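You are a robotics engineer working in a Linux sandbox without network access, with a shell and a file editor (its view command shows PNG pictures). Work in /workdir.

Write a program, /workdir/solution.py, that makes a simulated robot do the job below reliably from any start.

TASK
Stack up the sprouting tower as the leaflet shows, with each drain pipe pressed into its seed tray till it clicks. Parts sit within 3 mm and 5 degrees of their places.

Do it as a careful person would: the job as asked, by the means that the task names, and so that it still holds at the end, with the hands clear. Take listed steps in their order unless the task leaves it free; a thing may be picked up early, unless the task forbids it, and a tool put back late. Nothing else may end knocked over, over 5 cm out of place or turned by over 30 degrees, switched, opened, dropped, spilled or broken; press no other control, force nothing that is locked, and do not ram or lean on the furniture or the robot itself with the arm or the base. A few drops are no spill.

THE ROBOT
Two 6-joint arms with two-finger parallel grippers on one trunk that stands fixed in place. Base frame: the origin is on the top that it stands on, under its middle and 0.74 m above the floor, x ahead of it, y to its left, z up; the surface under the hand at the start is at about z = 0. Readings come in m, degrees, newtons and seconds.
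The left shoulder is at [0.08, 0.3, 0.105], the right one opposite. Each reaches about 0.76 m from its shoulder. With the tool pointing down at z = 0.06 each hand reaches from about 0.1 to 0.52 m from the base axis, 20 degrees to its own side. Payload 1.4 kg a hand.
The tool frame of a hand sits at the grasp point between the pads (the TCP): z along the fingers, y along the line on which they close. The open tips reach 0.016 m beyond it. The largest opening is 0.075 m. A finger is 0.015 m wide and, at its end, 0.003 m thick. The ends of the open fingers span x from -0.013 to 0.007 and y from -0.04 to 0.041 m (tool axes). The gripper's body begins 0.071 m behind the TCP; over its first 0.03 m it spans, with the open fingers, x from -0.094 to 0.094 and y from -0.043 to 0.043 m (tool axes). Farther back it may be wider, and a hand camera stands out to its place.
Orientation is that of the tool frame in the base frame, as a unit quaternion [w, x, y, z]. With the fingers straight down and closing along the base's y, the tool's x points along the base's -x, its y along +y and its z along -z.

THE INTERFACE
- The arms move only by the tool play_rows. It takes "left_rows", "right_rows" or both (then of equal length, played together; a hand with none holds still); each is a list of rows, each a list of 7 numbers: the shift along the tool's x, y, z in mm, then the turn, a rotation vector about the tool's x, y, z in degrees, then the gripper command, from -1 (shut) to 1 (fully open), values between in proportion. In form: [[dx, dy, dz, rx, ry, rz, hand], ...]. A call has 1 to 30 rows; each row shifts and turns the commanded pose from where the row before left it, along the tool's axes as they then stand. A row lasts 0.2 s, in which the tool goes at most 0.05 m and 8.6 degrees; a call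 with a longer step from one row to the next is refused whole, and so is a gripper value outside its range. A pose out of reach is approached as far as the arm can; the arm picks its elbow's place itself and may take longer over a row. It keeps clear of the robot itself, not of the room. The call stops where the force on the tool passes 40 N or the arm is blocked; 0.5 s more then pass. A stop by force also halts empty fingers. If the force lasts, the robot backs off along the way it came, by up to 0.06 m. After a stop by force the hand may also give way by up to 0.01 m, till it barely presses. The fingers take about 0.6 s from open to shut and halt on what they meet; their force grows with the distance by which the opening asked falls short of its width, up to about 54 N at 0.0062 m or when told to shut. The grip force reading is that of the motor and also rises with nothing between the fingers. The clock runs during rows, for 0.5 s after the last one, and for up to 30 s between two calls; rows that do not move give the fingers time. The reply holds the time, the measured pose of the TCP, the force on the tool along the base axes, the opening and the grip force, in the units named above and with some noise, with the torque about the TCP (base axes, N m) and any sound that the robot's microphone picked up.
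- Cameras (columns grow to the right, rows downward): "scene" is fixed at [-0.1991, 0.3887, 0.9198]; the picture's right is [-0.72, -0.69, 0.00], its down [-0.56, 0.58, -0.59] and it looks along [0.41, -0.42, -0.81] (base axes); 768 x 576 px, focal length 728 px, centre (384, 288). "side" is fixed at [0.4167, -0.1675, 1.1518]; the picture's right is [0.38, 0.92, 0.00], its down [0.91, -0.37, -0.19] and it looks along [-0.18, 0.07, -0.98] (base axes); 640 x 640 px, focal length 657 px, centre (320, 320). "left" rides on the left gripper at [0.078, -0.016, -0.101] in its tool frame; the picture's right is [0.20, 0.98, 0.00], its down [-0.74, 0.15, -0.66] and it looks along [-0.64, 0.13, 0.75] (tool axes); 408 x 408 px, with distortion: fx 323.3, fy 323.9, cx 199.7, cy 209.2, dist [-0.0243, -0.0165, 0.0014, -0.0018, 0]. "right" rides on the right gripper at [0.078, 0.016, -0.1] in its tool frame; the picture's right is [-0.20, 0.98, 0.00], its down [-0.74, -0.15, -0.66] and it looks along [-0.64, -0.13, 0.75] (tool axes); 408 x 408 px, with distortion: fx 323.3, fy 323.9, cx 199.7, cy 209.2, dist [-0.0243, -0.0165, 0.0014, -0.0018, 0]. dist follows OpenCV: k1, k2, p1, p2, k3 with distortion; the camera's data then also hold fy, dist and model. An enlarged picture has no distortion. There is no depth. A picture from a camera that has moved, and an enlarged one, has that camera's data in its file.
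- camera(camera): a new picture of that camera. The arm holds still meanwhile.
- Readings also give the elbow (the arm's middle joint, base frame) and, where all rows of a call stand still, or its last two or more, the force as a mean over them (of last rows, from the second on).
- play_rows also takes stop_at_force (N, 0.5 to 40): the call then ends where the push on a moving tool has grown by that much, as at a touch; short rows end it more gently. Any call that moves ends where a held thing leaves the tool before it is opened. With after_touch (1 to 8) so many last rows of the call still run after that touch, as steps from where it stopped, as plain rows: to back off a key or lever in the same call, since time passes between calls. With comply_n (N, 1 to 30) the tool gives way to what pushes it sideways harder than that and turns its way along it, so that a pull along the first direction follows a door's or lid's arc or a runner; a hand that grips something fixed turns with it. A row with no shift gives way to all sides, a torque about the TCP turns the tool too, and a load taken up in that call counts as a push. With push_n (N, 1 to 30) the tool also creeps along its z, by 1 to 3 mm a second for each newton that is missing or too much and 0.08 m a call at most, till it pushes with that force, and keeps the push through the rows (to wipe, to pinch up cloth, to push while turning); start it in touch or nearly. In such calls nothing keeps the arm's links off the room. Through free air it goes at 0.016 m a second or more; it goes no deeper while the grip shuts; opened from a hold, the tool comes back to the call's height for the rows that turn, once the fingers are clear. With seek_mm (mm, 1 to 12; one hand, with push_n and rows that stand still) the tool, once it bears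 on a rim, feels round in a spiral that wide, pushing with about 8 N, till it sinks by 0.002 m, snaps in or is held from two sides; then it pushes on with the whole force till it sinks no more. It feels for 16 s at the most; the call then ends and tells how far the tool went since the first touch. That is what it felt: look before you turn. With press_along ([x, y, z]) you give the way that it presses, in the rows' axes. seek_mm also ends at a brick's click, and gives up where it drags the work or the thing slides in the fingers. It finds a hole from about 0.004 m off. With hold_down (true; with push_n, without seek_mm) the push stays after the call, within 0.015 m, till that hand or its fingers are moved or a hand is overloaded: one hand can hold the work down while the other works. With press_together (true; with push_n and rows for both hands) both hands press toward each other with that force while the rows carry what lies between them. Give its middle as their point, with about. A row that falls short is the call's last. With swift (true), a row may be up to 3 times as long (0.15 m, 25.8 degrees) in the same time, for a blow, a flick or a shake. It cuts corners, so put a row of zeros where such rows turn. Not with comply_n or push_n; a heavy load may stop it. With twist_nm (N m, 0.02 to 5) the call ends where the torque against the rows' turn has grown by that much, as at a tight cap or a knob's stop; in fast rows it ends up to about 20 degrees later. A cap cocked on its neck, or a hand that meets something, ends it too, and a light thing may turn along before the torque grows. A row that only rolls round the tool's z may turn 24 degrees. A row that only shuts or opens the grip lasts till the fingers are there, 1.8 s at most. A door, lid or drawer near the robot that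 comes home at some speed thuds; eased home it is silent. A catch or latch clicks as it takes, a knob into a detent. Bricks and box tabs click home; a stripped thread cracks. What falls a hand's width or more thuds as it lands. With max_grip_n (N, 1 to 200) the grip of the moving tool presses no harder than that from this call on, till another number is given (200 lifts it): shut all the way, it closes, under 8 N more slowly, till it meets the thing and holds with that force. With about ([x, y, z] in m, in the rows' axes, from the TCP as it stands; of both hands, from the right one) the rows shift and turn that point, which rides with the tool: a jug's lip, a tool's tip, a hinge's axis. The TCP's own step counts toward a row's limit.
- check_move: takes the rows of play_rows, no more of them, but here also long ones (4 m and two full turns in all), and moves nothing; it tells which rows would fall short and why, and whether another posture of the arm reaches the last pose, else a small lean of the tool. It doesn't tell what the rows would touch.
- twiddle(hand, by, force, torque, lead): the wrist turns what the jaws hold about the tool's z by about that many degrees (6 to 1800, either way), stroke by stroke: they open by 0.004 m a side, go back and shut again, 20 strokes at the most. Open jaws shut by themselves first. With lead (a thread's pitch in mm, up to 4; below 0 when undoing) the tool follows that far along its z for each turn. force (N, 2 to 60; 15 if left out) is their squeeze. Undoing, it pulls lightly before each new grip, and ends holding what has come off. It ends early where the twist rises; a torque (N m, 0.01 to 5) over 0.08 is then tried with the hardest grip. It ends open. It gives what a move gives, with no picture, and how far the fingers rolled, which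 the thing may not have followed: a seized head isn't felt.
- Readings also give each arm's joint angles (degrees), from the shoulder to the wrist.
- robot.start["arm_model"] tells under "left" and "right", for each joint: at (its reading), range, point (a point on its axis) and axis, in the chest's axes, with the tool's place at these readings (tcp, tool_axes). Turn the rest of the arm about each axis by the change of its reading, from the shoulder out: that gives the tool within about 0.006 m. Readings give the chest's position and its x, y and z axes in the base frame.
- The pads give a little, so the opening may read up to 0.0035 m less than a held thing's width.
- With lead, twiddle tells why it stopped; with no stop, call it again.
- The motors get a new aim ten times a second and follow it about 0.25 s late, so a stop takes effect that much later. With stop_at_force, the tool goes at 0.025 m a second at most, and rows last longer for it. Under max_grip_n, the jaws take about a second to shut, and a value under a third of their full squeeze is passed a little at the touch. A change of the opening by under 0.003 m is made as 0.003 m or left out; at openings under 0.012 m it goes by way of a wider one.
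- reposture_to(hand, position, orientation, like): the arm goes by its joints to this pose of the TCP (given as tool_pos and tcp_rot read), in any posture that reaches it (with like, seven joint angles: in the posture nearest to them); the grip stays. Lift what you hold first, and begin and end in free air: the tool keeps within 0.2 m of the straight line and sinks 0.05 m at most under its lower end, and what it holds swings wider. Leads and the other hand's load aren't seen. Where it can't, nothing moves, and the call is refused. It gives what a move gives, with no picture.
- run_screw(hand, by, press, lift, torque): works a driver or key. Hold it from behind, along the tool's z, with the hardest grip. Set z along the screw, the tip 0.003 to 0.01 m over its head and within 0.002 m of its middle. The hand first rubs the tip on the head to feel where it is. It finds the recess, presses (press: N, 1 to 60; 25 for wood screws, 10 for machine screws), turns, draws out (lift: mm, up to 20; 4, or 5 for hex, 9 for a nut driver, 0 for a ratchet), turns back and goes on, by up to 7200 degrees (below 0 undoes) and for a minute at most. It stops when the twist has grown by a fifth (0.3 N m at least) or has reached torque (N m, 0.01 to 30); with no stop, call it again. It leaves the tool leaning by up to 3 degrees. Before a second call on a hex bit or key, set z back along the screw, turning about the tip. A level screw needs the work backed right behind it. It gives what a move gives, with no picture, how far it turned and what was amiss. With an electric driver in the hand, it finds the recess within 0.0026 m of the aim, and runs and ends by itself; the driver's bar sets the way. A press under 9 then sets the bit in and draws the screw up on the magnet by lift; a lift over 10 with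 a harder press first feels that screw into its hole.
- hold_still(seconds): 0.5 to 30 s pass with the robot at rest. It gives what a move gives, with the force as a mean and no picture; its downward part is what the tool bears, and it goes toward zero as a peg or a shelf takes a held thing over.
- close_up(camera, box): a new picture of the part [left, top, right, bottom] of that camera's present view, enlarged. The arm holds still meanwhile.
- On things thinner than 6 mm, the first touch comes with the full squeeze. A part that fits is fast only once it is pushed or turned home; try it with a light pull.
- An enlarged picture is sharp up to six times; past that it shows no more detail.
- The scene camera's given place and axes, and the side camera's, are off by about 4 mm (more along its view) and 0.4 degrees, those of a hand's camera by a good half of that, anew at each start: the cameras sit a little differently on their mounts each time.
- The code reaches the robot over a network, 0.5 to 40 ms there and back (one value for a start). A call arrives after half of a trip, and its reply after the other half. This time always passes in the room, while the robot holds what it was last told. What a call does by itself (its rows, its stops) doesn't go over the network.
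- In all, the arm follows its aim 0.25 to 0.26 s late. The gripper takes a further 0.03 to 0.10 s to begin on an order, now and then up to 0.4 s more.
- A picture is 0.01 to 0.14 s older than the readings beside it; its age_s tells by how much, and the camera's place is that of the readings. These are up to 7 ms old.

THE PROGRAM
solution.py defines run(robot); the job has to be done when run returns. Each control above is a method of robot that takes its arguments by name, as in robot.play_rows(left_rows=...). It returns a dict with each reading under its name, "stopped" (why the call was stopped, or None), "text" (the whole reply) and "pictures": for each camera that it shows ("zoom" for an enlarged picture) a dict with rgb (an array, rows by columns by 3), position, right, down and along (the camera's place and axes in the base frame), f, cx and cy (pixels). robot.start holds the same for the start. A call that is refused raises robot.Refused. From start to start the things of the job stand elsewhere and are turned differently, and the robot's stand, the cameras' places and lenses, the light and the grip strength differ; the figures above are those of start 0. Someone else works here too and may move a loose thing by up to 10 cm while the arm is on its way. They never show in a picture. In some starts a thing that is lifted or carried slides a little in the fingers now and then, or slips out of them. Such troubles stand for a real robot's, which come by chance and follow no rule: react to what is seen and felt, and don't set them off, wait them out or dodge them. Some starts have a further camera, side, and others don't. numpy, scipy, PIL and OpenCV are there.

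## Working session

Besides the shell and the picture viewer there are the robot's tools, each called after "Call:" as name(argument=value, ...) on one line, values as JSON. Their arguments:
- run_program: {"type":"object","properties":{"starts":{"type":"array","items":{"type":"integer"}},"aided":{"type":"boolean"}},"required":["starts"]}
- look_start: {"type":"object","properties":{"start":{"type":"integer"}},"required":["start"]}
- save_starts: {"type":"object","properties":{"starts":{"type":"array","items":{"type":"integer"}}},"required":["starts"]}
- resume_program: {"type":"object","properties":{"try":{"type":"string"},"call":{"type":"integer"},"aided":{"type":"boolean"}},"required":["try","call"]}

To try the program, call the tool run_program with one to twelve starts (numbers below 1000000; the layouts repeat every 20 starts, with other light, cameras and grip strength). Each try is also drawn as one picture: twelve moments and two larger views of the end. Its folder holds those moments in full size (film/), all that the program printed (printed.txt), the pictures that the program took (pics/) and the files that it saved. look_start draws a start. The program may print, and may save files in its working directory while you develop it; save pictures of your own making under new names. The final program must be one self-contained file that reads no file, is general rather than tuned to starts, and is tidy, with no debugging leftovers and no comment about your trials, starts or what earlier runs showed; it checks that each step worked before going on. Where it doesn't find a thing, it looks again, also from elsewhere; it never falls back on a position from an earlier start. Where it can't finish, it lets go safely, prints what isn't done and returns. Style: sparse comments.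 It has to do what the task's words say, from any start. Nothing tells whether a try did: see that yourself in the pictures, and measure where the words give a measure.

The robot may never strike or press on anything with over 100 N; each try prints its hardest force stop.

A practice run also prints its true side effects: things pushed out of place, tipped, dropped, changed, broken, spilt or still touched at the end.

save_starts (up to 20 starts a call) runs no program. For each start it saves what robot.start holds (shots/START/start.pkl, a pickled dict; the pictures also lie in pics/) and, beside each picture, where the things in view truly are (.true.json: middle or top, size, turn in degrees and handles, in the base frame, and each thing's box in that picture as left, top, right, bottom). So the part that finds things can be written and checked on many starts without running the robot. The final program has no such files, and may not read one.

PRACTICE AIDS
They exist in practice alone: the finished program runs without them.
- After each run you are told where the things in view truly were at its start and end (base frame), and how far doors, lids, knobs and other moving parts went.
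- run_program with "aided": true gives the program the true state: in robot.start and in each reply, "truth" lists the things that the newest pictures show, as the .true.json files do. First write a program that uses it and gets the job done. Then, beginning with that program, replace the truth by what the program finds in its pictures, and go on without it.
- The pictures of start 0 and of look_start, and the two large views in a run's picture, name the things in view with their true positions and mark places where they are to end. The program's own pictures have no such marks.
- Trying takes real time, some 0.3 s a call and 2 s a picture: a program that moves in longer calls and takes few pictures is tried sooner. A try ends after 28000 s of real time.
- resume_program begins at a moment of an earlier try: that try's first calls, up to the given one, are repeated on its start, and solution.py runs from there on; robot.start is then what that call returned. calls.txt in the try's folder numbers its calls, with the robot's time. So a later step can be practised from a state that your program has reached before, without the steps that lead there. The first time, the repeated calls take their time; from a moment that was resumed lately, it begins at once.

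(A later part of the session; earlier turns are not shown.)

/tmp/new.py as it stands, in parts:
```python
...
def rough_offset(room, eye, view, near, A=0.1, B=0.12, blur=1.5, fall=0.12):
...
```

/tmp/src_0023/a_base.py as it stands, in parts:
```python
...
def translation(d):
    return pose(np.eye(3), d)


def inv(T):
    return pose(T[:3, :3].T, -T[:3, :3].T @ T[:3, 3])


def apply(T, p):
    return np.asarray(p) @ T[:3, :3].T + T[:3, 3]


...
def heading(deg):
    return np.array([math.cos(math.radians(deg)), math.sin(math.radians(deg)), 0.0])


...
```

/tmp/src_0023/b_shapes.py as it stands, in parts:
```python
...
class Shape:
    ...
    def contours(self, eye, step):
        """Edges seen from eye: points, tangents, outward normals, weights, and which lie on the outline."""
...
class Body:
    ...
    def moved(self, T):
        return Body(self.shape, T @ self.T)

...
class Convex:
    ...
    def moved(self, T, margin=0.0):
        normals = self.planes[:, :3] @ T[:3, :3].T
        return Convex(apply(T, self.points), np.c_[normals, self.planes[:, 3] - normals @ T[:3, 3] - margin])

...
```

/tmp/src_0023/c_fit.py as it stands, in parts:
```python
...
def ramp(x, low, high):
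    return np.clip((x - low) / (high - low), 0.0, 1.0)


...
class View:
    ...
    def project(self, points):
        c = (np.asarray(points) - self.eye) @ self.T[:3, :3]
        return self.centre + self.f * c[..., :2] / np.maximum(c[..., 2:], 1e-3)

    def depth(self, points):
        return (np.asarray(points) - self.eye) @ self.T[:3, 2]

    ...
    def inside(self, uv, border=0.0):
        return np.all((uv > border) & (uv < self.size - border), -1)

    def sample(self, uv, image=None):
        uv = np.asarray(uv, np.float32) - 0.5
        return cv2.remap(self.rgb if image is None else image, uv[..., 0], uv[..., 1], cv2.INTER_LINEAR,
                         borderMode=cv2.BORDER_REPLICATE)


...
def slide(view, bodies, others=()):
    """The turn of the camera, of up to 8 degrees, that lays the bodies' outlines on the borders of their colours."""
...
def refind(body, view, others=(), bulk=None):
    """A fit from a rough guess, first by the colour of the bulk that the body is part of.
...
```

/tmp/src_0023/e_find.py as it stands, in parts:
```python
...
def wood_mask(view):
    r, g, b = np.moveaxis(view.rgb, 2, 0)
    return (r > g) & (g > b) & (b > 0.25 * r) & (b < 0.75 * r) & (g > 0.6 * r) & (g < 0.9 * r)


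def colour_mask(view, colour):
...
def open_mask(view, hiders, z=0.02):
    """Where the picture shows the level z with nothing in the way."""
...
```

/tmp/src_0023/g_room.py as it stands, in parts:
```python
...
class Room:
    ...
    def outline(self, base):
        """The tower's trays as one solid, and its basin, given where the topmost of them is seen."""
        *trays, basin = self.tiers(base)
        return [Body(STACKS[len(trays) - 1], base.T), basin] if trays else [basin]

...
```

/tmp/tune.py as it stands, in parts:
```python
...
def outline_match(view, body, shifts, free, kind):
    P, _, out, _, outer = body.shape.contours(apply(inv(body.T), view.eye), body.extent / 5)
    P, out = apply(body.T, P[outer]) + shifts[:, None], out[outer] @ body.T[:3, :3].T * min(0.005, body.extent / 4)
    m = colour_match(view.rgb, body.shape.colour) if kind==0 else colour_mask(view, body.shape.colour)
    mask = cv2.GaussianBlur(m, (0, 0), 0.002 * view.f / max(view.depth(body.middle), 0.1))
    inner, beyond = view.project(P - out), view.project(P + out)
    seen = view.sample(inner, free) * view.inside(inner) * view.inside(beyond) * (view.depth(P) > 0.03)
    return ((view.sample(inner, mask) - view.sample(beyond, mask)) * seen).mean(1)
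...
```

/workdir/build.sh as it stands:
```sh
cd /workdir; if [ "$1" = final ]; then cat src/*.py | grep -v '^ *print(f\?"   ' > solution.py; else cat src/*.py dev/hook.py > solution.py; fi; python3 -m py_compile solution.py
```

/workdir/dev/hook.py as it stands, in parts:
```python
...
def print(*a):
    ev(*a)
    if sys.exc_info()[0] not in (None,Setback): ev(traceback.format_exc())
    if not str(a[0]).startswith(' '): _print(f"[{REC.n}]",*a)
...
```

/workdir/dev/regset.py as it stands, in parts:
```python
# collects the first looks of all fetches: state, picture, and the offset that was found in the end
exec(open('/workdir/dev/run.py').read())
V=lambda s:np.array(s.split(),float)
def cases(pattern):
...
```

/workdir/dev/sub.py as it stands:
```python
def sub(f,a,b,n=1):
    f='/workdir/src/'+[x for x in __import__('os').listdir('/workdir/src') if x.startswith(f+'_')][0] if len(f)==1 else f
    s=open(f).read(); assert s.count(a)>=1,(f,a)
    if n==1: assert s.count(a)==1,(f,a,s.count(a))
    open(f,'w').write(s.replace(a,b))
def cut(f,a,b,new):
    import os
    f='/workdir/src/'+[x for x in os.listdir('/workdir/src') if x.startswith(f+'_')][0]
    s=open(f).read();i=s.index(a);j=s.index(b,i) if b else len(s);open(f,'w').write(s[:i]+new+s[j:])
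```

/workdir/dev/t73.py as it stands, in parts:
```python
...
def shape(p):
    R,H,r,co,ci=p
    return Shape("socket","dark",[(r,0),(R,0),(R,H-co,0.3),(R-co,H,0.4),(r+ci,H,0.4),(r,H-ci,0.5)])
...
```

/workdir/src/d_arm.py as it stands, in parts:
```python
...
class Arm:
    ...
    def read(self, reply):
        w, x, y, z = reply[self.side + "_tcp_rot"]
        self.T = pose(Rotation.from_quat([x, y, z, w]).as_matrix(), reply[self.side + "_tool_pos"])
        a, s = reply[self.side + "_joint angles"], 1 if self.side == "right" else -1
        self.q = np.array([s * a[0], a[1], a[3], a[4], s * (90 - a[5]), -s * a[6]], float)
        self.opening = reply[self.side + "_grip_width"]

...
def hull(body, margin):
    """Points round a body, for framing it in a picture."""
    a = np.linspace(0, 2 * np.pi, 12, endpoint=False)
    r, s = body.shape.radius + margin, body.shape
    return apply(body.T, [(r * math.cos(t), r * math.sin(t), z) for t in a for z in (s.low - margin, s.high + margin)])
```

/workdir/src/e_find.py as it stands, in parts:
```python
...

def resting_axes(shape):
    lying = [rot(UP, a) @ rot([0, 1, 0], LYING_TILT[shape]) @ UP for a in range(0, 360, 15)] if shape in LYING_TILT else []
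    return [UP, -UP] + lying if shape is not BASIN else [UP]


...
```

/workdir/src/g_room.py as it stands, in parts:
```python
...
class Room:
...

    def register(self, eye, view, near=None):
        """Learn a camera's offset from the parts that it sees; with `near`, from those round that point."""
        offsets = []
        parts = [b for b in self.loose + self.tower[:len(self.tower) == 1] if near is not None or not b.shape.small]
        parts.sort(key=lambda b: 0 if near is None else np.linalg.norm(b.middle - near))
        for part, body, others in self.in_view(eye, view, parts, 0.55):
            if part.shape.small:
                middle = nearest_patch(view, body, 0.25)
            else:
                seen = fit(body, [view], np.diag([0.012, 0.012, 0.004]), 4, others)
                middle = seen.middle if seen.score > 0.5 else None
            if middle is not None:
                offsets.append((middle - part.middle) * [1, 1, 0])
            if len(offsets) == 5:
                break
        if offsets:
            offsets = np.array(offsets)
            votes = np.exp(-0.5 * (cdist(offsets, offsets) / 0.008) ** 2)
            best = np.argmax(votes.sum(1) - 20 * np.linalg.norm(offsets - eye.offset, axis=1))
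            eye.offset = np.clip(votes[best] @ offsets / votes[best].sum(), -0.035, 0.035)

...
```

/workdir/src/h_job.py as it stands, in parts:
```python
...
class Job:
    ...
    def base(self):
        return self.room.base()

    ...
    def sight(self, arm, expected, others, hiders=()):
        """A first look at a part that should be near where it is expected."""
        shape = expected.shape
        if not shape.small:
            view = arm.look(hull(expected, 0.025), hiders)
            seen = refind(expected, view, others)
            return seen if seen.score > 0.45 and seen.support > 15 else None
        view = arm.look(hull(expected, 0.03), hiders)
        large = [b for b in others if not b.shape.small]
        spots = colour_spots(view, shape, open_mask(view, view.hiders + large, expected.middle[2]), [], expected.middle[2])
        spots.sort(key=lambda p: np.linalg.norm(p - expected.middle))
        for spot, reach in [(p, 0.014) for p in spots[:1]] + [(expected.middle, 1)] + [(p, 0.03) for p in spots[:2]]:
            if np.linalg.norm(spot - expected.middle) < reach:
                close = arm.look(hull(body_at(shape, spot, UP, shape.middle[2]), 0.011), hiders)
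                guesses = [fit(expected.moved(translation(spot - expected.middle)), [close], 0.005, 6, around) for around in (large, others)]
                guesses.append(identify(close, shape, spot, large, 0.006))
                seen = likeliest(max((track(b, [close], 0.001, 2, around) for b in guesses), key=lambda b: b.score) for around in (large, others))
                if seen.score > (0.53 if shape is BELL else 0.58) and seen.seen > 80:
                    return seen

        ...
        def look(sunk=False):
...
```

```bash
cd /workdir && cat > /tmp/e.py <<'EOF'
import sys;sys.path.insert(0,'/workdir/dev')
from sub import *
sub('e','''def resting_axes(shape):''','''def outline_match(view, body, shifts, free):
    """For each shift, how well the body's outline then runs along the border of its colour."""
    P, _, out, _, outer = body.shape.contours(apply(inv(body.T), view.eye), body.extent / 5)
    P, out = apply(body.T, P[outer]) + shifts[:, None], out[outer] @ body.T[:3, :3].T * min(0.005, body.extent / 4)
    mask = cv2.GaussianBlur(colour_mask(view, body.shape.colour), (0, 0), 0.002 * view.f / max(view.depth(body.middle), 0.1))
    inner, beyond = view.project(P - out), view.project(P + out)
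    seen = view.sample(inner, free) * view.inside(inner) * view.inside(beyond) * (view.depth(P) > 0.03)
    return np.float32(((view.sample(inner, mask) - view.sample(beyond, mask)) * seen).mean(1))


def resting_axes(shape):''')
sub('g','''    def register(self, eye, view, near=None):
        """Learn a camera's offset from the parts that it sees; with `near`, from those round that point."""
        offsets = []
''','''    def rough_offset(self, eye, view, near):
        """The shift of the map that best lays the things round a point on their colours."""
        shifts = np.dstack([*np.meshgrid(*[np.linspace(-0.05, 0.05, 41)] * 2), np.zeros((41, 41))]).reshape(-1, 3)
        score = -67 * ((shifts - eye.offset)[:, :2] ** 2).sum(1) - 44 * (shifts ** 2).sum(1)
        free = open_mask(view, view.hiders)
        for body in self.loose + (self.outline(self.base()) if self.tower else []):
            if view.depth(body.middle) > 0.05 and view.inside(view.project(body.middle), -100):
                match = cv2.dilate(np.maximum(outline_match(view, body, shifts, free), 0).reshape(41, 41), np.ones((3, 3)))
                score += cv2.GaussianBlur(match, (0, 0), 1.5).ravel() / (1 + (np.linalg.norm(body.middle - near) / 0.1) ** 2)
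        return shifts[score.argmax()]

    def register(self, eye, view, near=None):
        """Learn a camera's offset from the parts that it sees; with `near`, from those round that point."""
        offsets = []
        if near is not None:
            eye.offset = self.rough_offset(eye, view, near)
''')
sub('g','-0.035, 0.035)','-0.045, 0.045)')
sub('h','''            seen = refind(expected, view, others)
            return seen if''','''            seen = refind(expected, view, others)
            if seen.score < 0.55:
                view = arm.look(hull(expected, 0.05), hiders)
                seen = max(seen, refind(expected.moved(slide(view, [expected])), view, others), key=lambda b: b.score)
            return seen if''')
EOF
python3 /tmp/e.py && sh build.sh && cat > /tmp/t.py <<'EOF'
exec(open('/workdir/dev/regset.py').read())
import time
np.set_printoptions(precision=0,suppress=True,linewidth=170)
rng=np.random.default_rng(0);rows=[]
for c in cases(sys.argv[1]):
    room,eye,view,near=c['job'].room,c['eye'],c['view'],c['part'].middle
    true=None if c['seen'] is None else (c['seen']-c['map'])
    prior=eye.offset.copy();res=[]
    for k in range(2):
        p=prior if k==0 or true is None else (true+0.035*heading(rng.uniform(0,360)))*[1,1,0]
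        eye.offset=np.clip(p,-0.045,0.045);room.register(eye,view,near);res.append(eye.offset)
    if true is None: print('NONE',c['run'],c['n'],c['shape'],*[x[:2]*1e3 for x in res[:1]]);continue
    e=[np.linalg.norm((x-true)[:2])*1e3 for x in res];rows.append([c['part'].shape.small]+e)
    if max(e)>12 : print(c['run'],c['n'],c['shape'],'true',true*1e3,'prior',prior[:2]*1e3,np.array(e))
rows=np.array(rows,float)
for s in (0,1):
    r=rows[rows[:,0]==s,1:];print('small' if s else 'large',len(r));print(np.percentile(r,[50,90,97,100],axis=0).T)
EOF
(python3 /tmp/t.py '023*' > /tmp/o1 & python3 /tmp/t.py '024*' > /tmp/o2; wait); cat /tmp/o1 /tmp/o2
```

```text
023_start93 692 pipe true [-4. 14. -8.] prior [-3. -2.] [60.  4.]
NONE 023_start94 54 tray [-18.  33.]
023_start98 40 pipe true [ 5. -1. -5.] prior [0. 0.] [ 4. 17.]
large 73
[[1. 3. 5. 7.]
 [1. 3. 5. 8.]]
small 67
[[ 3.  7.  8. 60.]
 [ 3.  7.  8. 17.]]
024_start33 688 pipe true [-5.  3. -8.] prior [ -5. -10.] [ 3. 27.]
024_start38 40 tray true [ 11. -14.  -5.] prior [0. 0.] [14.  0.]
024_start38 672 pipe true [ 17. -17.  -4.] prior [ 16. -19.] [ 5. 12.]
NONE 024_start94 54 tray [-18.  32.]
024_start94 383 tray true [-14.  30.  23.] prior [-2. 22.] [ 1. 19.]
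NONE 024_start94 570 mesh [-11. -18.]
NONE 024_start94 951 mesh [-12. -16.]
024_start96 49 tray true [ 5. 17. 11.] prior [0. 0.] [13. 13.]
large 76
[[ 1.  3. 10. 14.]
 [ 1.  3.  8. 19.]]
small 69
[[ 3.  8. 10. 12.]
 [ 3.  9. 12. 27.]]
```

```bash
cd /workdir && cat > /tmp/t3.py <<'EOF'
exec(open('/workdir/dev/regset.py').read())
np.set_printoptions(precision=0,suppress=True,linewidth=170)
ims=[]
for pat,n in (('023_start93',692),('024_start33',688),('023_start98',40)):
  for c in cases(pat):
    if c['n']!=n: continue
    room,eye,view,near=c['job'].room,c['eye'],c['view'],c['part'].middle
    r=room.rough_offset(eye,view,near);print(r*1e3,(c['seen']-c['map'])*1e3)
    im=view.rgb.astype(np.uint8).copy()
    for sh,col in ((r,(255,0,0)),((c['seen']-c['map'])*[1,1,0],(0,0,255))):
        for b in room.loose+room.outline(room.base()):
            if view.depth(b.middle)<0.05: continue
            b=b.moved(translation(sh))
            P,_,_,_,o=b.shape.contours(apply(inv(b.T),view.eye),b.extent/15)
            for u in view.project(apply(b.T,P[o])): cv2.circle(im,tuple(map(int,np.clip(u,-999,1999))),1,col,-1)
    ims.append(cv2.resize(im,(600,600)))
cv2.imwrite('/tmp/m.png',np.hstack(ims)[...,::-1])
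EOF
python3 /tmp/t3.py
```

```text
[-23. -42.   0.] [-4. 14. -8.]
[-8.  5.  0.] [-5.  3. -8.]
[ 2. -3.  0.] [ 5. -1. -5.]
```

View /tmp/m.png

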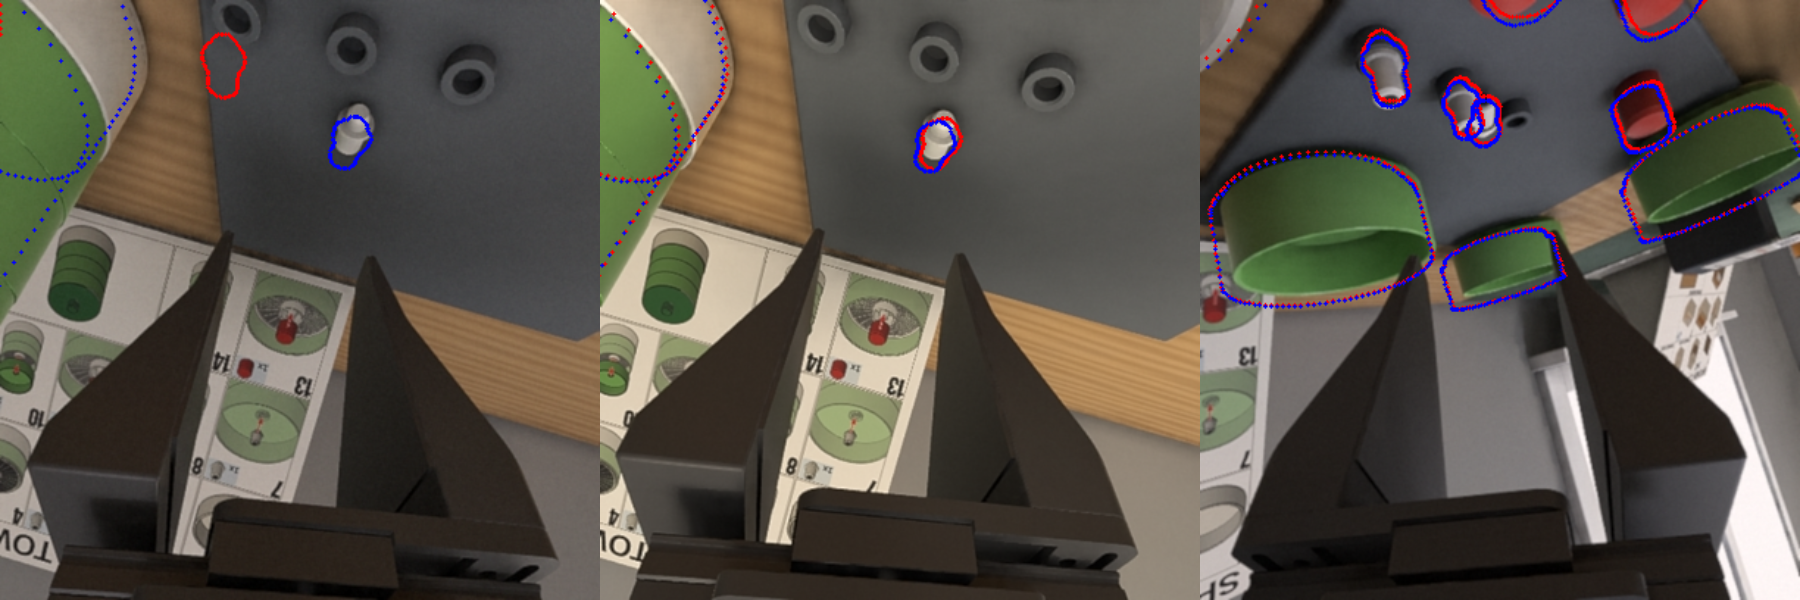

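```bash
cd /workdir && cat > /tmp/t3.py <<'EOF'
exec(open('/workdir/dev/regset.py').read())
np.set_printoptions(precision=2,suppress=True,linewidth=170)
ims=[]
for pat,n in (('023_start93',692),('024_start33',688)):
  for c in cases(pat):
    if c['n']!=n: continue
    room,eye,view,near=c['job'].room,c['eye'],c['view'],c['part'].middle
    m=colour_mask(view,'white');w=wood_mask(view);print(w.mean(),np.median(view.rgb[...,2][w]),view.rgb[100,300],view.rgb[90,238])
    ims.append(cv2.resize((m*255).astype(np.uint8),(500,500)))
    shifts = np.dstack([*np.meshgrid(*[np.linspace(-0.05, 0.05, 41)] * 2), np.zeros((41, 41))]).reshape(-1, 3)
    free=open_mask(view,view.hiders)
    for body in room.loose + room.outline(room.base()):
        if view.depth(body.middle) > 0.05 and view.inside(view.project(body.middle), -100):
            k=outline_match(view,body,shifts,free);print(body.shape.name,np.linalg.norm(body.middle-near),k.max(),shifts[k.argmax()]*1e3)
cv2.imwrite('/tmp/m.png',np.hstack(ims))
EOF
python3 /tmp/t3.py
```

```text
0.2726895905420992 31.0 [70. 70. 72.] [122. 117. 111.]
bell 0.10264459720957093 0.0 [-50. -50.   0.]
pipe 0.0 0.41041756 [-27.5 -45.    0. ]
basin 0.1615623384402999 0.17371333 [-5. 20.  0.]
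0.2968089196462899 39.0 [90. 88. 85.] [174. 165. 151.]
bell 0.1024465418616049 0.0 [-50. -50.   0.]
pipe 0.0 0.30243984 [ 22.5 -50.    0. ]
basin 0.1611964103051522 0.13324839 [-5.  5.  0.]
```

View /tmp/m.png

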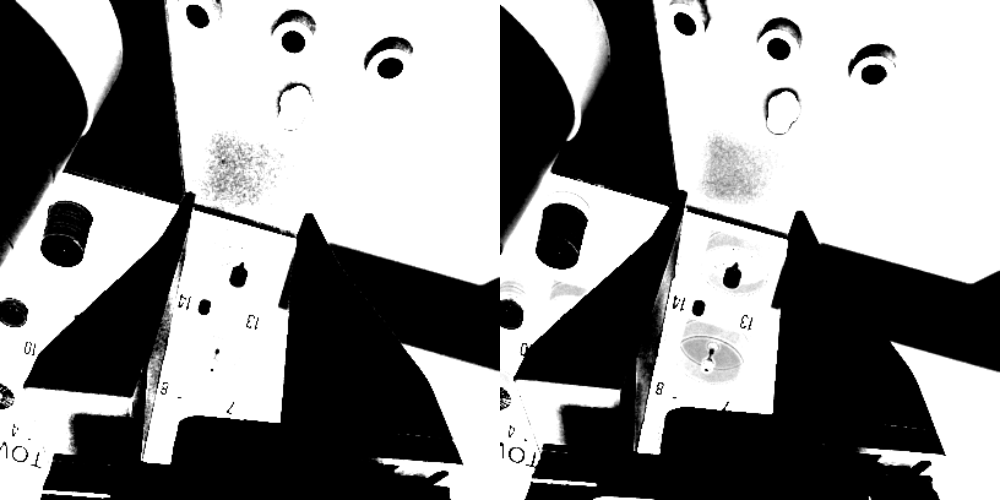

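```bash
cd /workdir && cat > /tmp/tune.py <<'EOF'
exec(open('/workdir/dev/regset.py').read())
import pickle,time
def om(view, body, shifts, free):
    P, _, out, _, outer = body.shape.contours(apply(inv(body.T), view.eye), body.extent / 5)
    P, out = apply(body.T, P[outer]) + shifts[:, None], out[outer] @ body.T[:3, :3].T * min(0.005, body.extent / 4)
    layers = cv2.GaussianBlur(np.dstack([colour_mask(view, body.shape.colour), view.rgb[...,2], view.rgb[...,0]]), (0, 0), 0.002 * view.f / max(view.depth(body.middle), 0.1))
    inner, beyond = view.project(P - out), view.project(P + out)
    seen = view.sample(inner, free) * view.inside(inner) * view.inside(beyond) * (view.depth(P) > 0.03)
    a,b=view.sample(inner,layers),view.sample(beyond,layers)
    res=[(a[...,0]-b[...,0])]
    if body.shape.colour=='white':
        res.append(a[...,0]-b[...,0]*ramp(b[...,1]/(a[...,1]+1),0.7,0.95))
    else: res.append(res[0])
    return [np.float32((r*seen).mean(1)).reshape(41,41) for r in res]+[np.float32(seen.mean(1)).reshape(41,41)]
steps = np.linspace(-0.05, 0.05, 41)
shifts = np.dstack([*np.meshgrid(steps, steps), np.zeros((41, 41))]).reshape(-1, 3)
out=[]
for pat in ('020*','023*','024*'):
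 try:
  for c in cases(pat):
    room,eye,view,near=c['job'].room,c['eye'],c['view'],c['part'].middle
    true=None if c['seen'] is None else (c['seen']-c['map'])
    free = open_mask(view, view.hiders);ms=[]
    for body in room.loose + (room.outline(room.base()) if room.tower else []):
        if view.depth(body.middle) > 0.05 and view.inside(view.project(body.middle), -100):
            ms.append((body.shape.name,np.linalg.norm(body.middle-near),om(view,body,shifts,free)))
    out.append(dict(run=c['run'],n=c['n'],shape=c['shape'],true=true,prior=eye.offset.copy(),ms=ms,small=c['part'].shape.small))
 except Exception as e: print(pat,e)
pickle.dump(out,open('/tmp/tune.pkl','wb'));print(len(out))
EOF
python3 /tmp/tune.py; cat > /tmp/tune2.py <<'EOF'
import pickle,numpy as np,cv2,itertools
np.set_printoptions(precision=0,suppress=True,linewidth=170)
D=pickle.load(open('/tmp/tune.pkl','rb'))
steps = np.linspace(-0.05, 0.05, 41)
shifts = np.dstack([*np.meshgrid(steps, steps), np.zeros((41, 41))]).reshape(-1, 3)
def solve(c,prior,k,A,B,th,fall=0.1):
    score = -A * (np.linalg.norm((shifts - prior)[:,:2], axis=1) / 0.03) ** 2 - B * (np.linalg.norm(shifts, axis=1) / 0.04) ** 2
    for name,d,m in c['ms']:
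        match = cv2.GaussianBlur(cv2.dilate(np.maximum((m[k]-th*m[2])/(1-th), 0), np.ones((3, 3))), (0, 0), 1.5)
        score += match.ravel() / (1 + (d / fall) ** 2)
    return shifts[score.argmax()]
for k,(A,B),th in itertools.product((0,1),((0.1,0.12),(0.06,0.07),(0.04,0.04)),(0,0.2,0.4)):
    rng=np.random.default_rng(0);e=[];none=[]
    for c in D:
        if c['true'] is None:
            if '94' in c['run']: none.append(solve(c,c['prior'],k,A,B,th)[:2]*1e3)
            continue
        a=rng.uniform(0,6.28)
        e.append([np.linalg.norm((solve(c,p,k,A,B,th)-c['true'])[:2])*1e3 for p in (c['prior'],np.clip(c['true']+0.035*np.array([np.cos(a),np.sin(a),0]),-.035,.035))])
    e=np.array(e)
    print(k,A,B,th,np.percentile(e,[50,90,97,100],axis=0).T.ravel(),(e>15).sum(0),(e>22).sum(0),*none)
EOF
python3 /tmp/tune2.py
```

```text
443
0 0.1 0.12 0 [ 3.  8. 11. 17.  3.  8. 12. 56.] [2 5] [0 2] [-8. 40.] [-8. 38.] [-10. -18.] [ 0. 15.]
0 0.1 0.12 0.2 [ 3.  8. 11. 23.  3.  8. 12. 28.] [4 7] [2 4] [0. 0.] [0. 0.] [-10. -18.] [ 0. 12.]
0 0.1 0.12 0.4 [ 3.  8. 12. 23.  3.  8. 14. 28.] [ 7 12] [3 8] [0. 0.] [0. 0.] [ 0. 12.] [ 0. 12.]
0 0.06 0.07 0 [ 3.  8. 11. 59.  3.  8. 13. 56.] [5 5] [2 2] [-8. 42.] [-8. 40.] [-10. -18.] [-10. -18.]
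0 0.06 0.07 0.2 [ 3.  8. 12. 23.  3.  8. 13. 55.] [7 7] [3 4] [-8. 42.] [-8. 42.] [-10. -18.] [ 0. 12.]
0 0.06 0.07 0.4 [ 3.  8. 13. 27.  3.  8. 13. 28.] [ 8 10] [4 7] [0. 0.] [0. 0.] [ 0. 12.] [ 0. 12.]
0 0.04 0.04 0 [ 3.  9. 13. 60.  3.  8. 13. 56.] [10  8] [3 2] [-8. 42.] [-8. 42.] [-10. -20.] [-10. -18.]
0 0.04 0.04 0.2 [ 3.  8. 13. 60.  3.  8. 13. 63.] [10  8] [4 4] [-8. 42.] [-8. 42.] [-10. -20.] [-10. -18.]
0 0.04 0.04 0.4 [ 3.  8. 13. 27.  3.  9. 13. 30.] [9 9] [3 7] [0. 0.] [0. 0.] [ 0. 12.] [ 0. 15.]
1 0.1 0.12 0 [ 3.  8. 11. 17.  3.  8. 11. 22.] [2 3] [0 1] [-8. 40.] [-8. 38.] [-10. -18.] [ 2. 15.]
1 0.1 0.12 0.2 [ 3.  8. 11. 23.  3.  8. 11. 28.] [4 5] [2 2] [0. 0.] [0. 0.] [-10. -20.] [ 0. 12.]
1 0.1 0.12 0.4 [ 3.  8. 12. 23.  3.  8. 12. 28.] [7 8] [3 5] [0. 0.] [0. 0.] [ 0. 12.] [ 0. 12.]
1 0.06 0.07 0 [ 3.  8. 11. 22.  3.  8. 13. 22.] [4 4] [1 1] [-8. 42.] [-8. 40.] [-10. -20.] [-10. -18.]
1 0.06 0.07 0.2 [ 3.  8. 12. 23.  3.  8. 12. 25.] [6 5] [3 2] [-8. 42.] [-8. 42.] [-10. -20.] [-10. -18.]
1 0.06 0.07 0.4 [ 3.  8. 12. 27.  3.  8. 13. 28.] [7 7] [4 4] [0. 0.] [0. 0.] [-10. -20.] [ 0. 12.]
1 0.04 0.04 0 [ 3.  9. 13. 23.  3.  8. 13. 22.] [7 7] [1 1] [-8. 42.] [-8. 42.] [-10. -20.] [-10. -18.]
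1 0.04 0.04 0.2 [ 3.  8. 13. 27.  3.  8. 13. 27.] [8 6] [3 2] [-8. 42.] [-8. 42.] [-10. -20.] [-10. -18.]
1 0.04 0.04 0.4 [ 3.  8. 12. 27.  3.  8. 13. 30.] [8 6] [3 5] [0. 0.] [0. 0.] [-10. -20.] [ 0. 15.]
```

```bash
cd /workdir && cat > /tmp/e.py <<'EOF'
import sys;sys.path.insert(0,'/workdir/dev')
from sub import *
cut('e','''    mask = cv2.GaussianBlur(colour_mask(view, body.shape.colour), (0, 0), 0.002''','''

def resting_axes''','''    layers = np.dstack([colour_mask(view, body.shape.colour), view.rgb[..., 2]])
    layers = cv2.GaussianBlur(layers, (0, 0), 0.002 * view.f / max(view.depth(body.middle), 0.1))
    inner, beyond = view.project(P - out), view.project(P + out)
    seen = view.sample(inner, free) * view.inside(inner) * view.inside(beyond) * (view.depth(P) > 0.03)
    (own, light), (there, shade) = (np.moveaxis(view.sample(uv, layers), 2, 0) for uv in (inner, beyond))
    if body.shape.colour == "white":
        there = there * ramp(shade / (light + 1), 0.7, 0.95)
    return np.float32(((own - there) * seen).mean(1))
''')
EOF
cat dev/sub.py; python3 /tmp/e.py && grep -n -A16 'def outline_match' src/e_find.py && sh build.sh && (python3 /tmp/t.py '023*' > /tmp/o1 & python3 /tmp/t.py '024*' > /tmp/o2; wait); cat /tmp/o1 /tmp/o2;  python3 /tmp/t.py '020*'
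```

```text
def sub(f,a,b,n=1):
    f='/workdir/src/'+[x for x in __import__('os').listdir('/workdir/src') if x.startswith(f+'_')][0] if len(f)==1 else f
    s=open(f).read(); assert s.count(a)>=1,(f,a)
    if n==1: assert s.count(a)==1,(f,a,s.count(a))
    open(f,'w').write(s.replace(a,b))
def cut(f,a,b,new):
    import os
    f='/workdir/src/'+[x for x in os.listdir('/workdir/src') if x.startswith(f+'_')][0]
    s=open(f).read();i=s.index(a);j=s.index(b,i) if b else len(s);open(f,'w').write(s[:i]+new+s[j:])
97:def outline_match(view, body, shifts, free):
98-    """For each shift, how well the body's outline then runs along the border of its colour."""
99-    P, _, out, _, outer = body.shape.contours(apply(inv(body.T), view.eye), body.extent / 5)
100-    P, out = apply(body.T, P[outer]) + shifts[:, None], out[outer] @ body.T[:3, :3].T * min(0.005, body.extent / 4)
101-    layers = np.dstack([colour_mask(view, body.shape.colour), view.rgb[..., 2]])
102-    layers = cv2.GaussianBlur(layers, (0, 0), 0.002 * view.f / max(view.depth(body.middle), 0.1))
103-    inner, beyond = view.project(P - out), view.project(P + out)
104-    seen = view.sample(inner, free) * view.inside(inner) * view.inside(beyond) * (view.depth(P) > 0.03)
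105-    (own, light), (there, shade) = (np.moveaxis(view.sample(uv, layers), 2, 0) for uv in (inner, beyond))
106-    if body.shape.colour == "white":
107-        there = there * ramp(shade / (light + 1), 0.7, 0.95)
108-    return np.float32(((own - there) * seen).mean(1))
109-
110-
111-def resting_axes(shape):
112-    lying = [rot(UP, a) @ rot([0, 1, 0], LYING_TILT[shape]) @ UP for a in range(0, 360, 15)] if shape in LYING_TILT else []
113-    return [UP, -UP] + lying if shape is not BASIN else [UP]
NONE 023_start94 54 tray [-18.  33.]
large 73
[[1. 2. 5. 7.]
 [1. 3. 5. 8.]]
small 67
[[ 3.  7.  8. 10.]
 [ 3.  7.  8. 10.]]
024_start38 40 tray true [ 11. -14.  -5.] prior [0. 0.] [14.  0.]
NONE 024_start94 54 tray [-18.  32.]
024_start94 383 tray true [-14.  30.  23.] prior [-2. 22.] [ 1. 19.]
NONE 024_start94 570 mesh [-12. -18.]
NONE 024_start94 951 mesh [-12. -16.]
024_start96 49 tray true [ 5. 17. 11.] prior [0. 0.] [13. 13.]
large 76
[[ 1.  3.  9. 14.]
 [ 1.  3.  9. 19.]]
small 69
[[ 3.  8. 10. 12.]
 [ 3.  8. 10. 12.]]
NONE 020_start81 911 bell [-15.  14.]
020_start88 764 pipe true [-1.  1.  7.] prior [-1.  3.] [12. 14.]
large 77
[[ 1.  2.  4. 11.]
 [ 1.  3.  4. 10.]]
small 76
[[ 3.  7. 10. 12.]
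 [ 3.  7. 10. 14.]]
```

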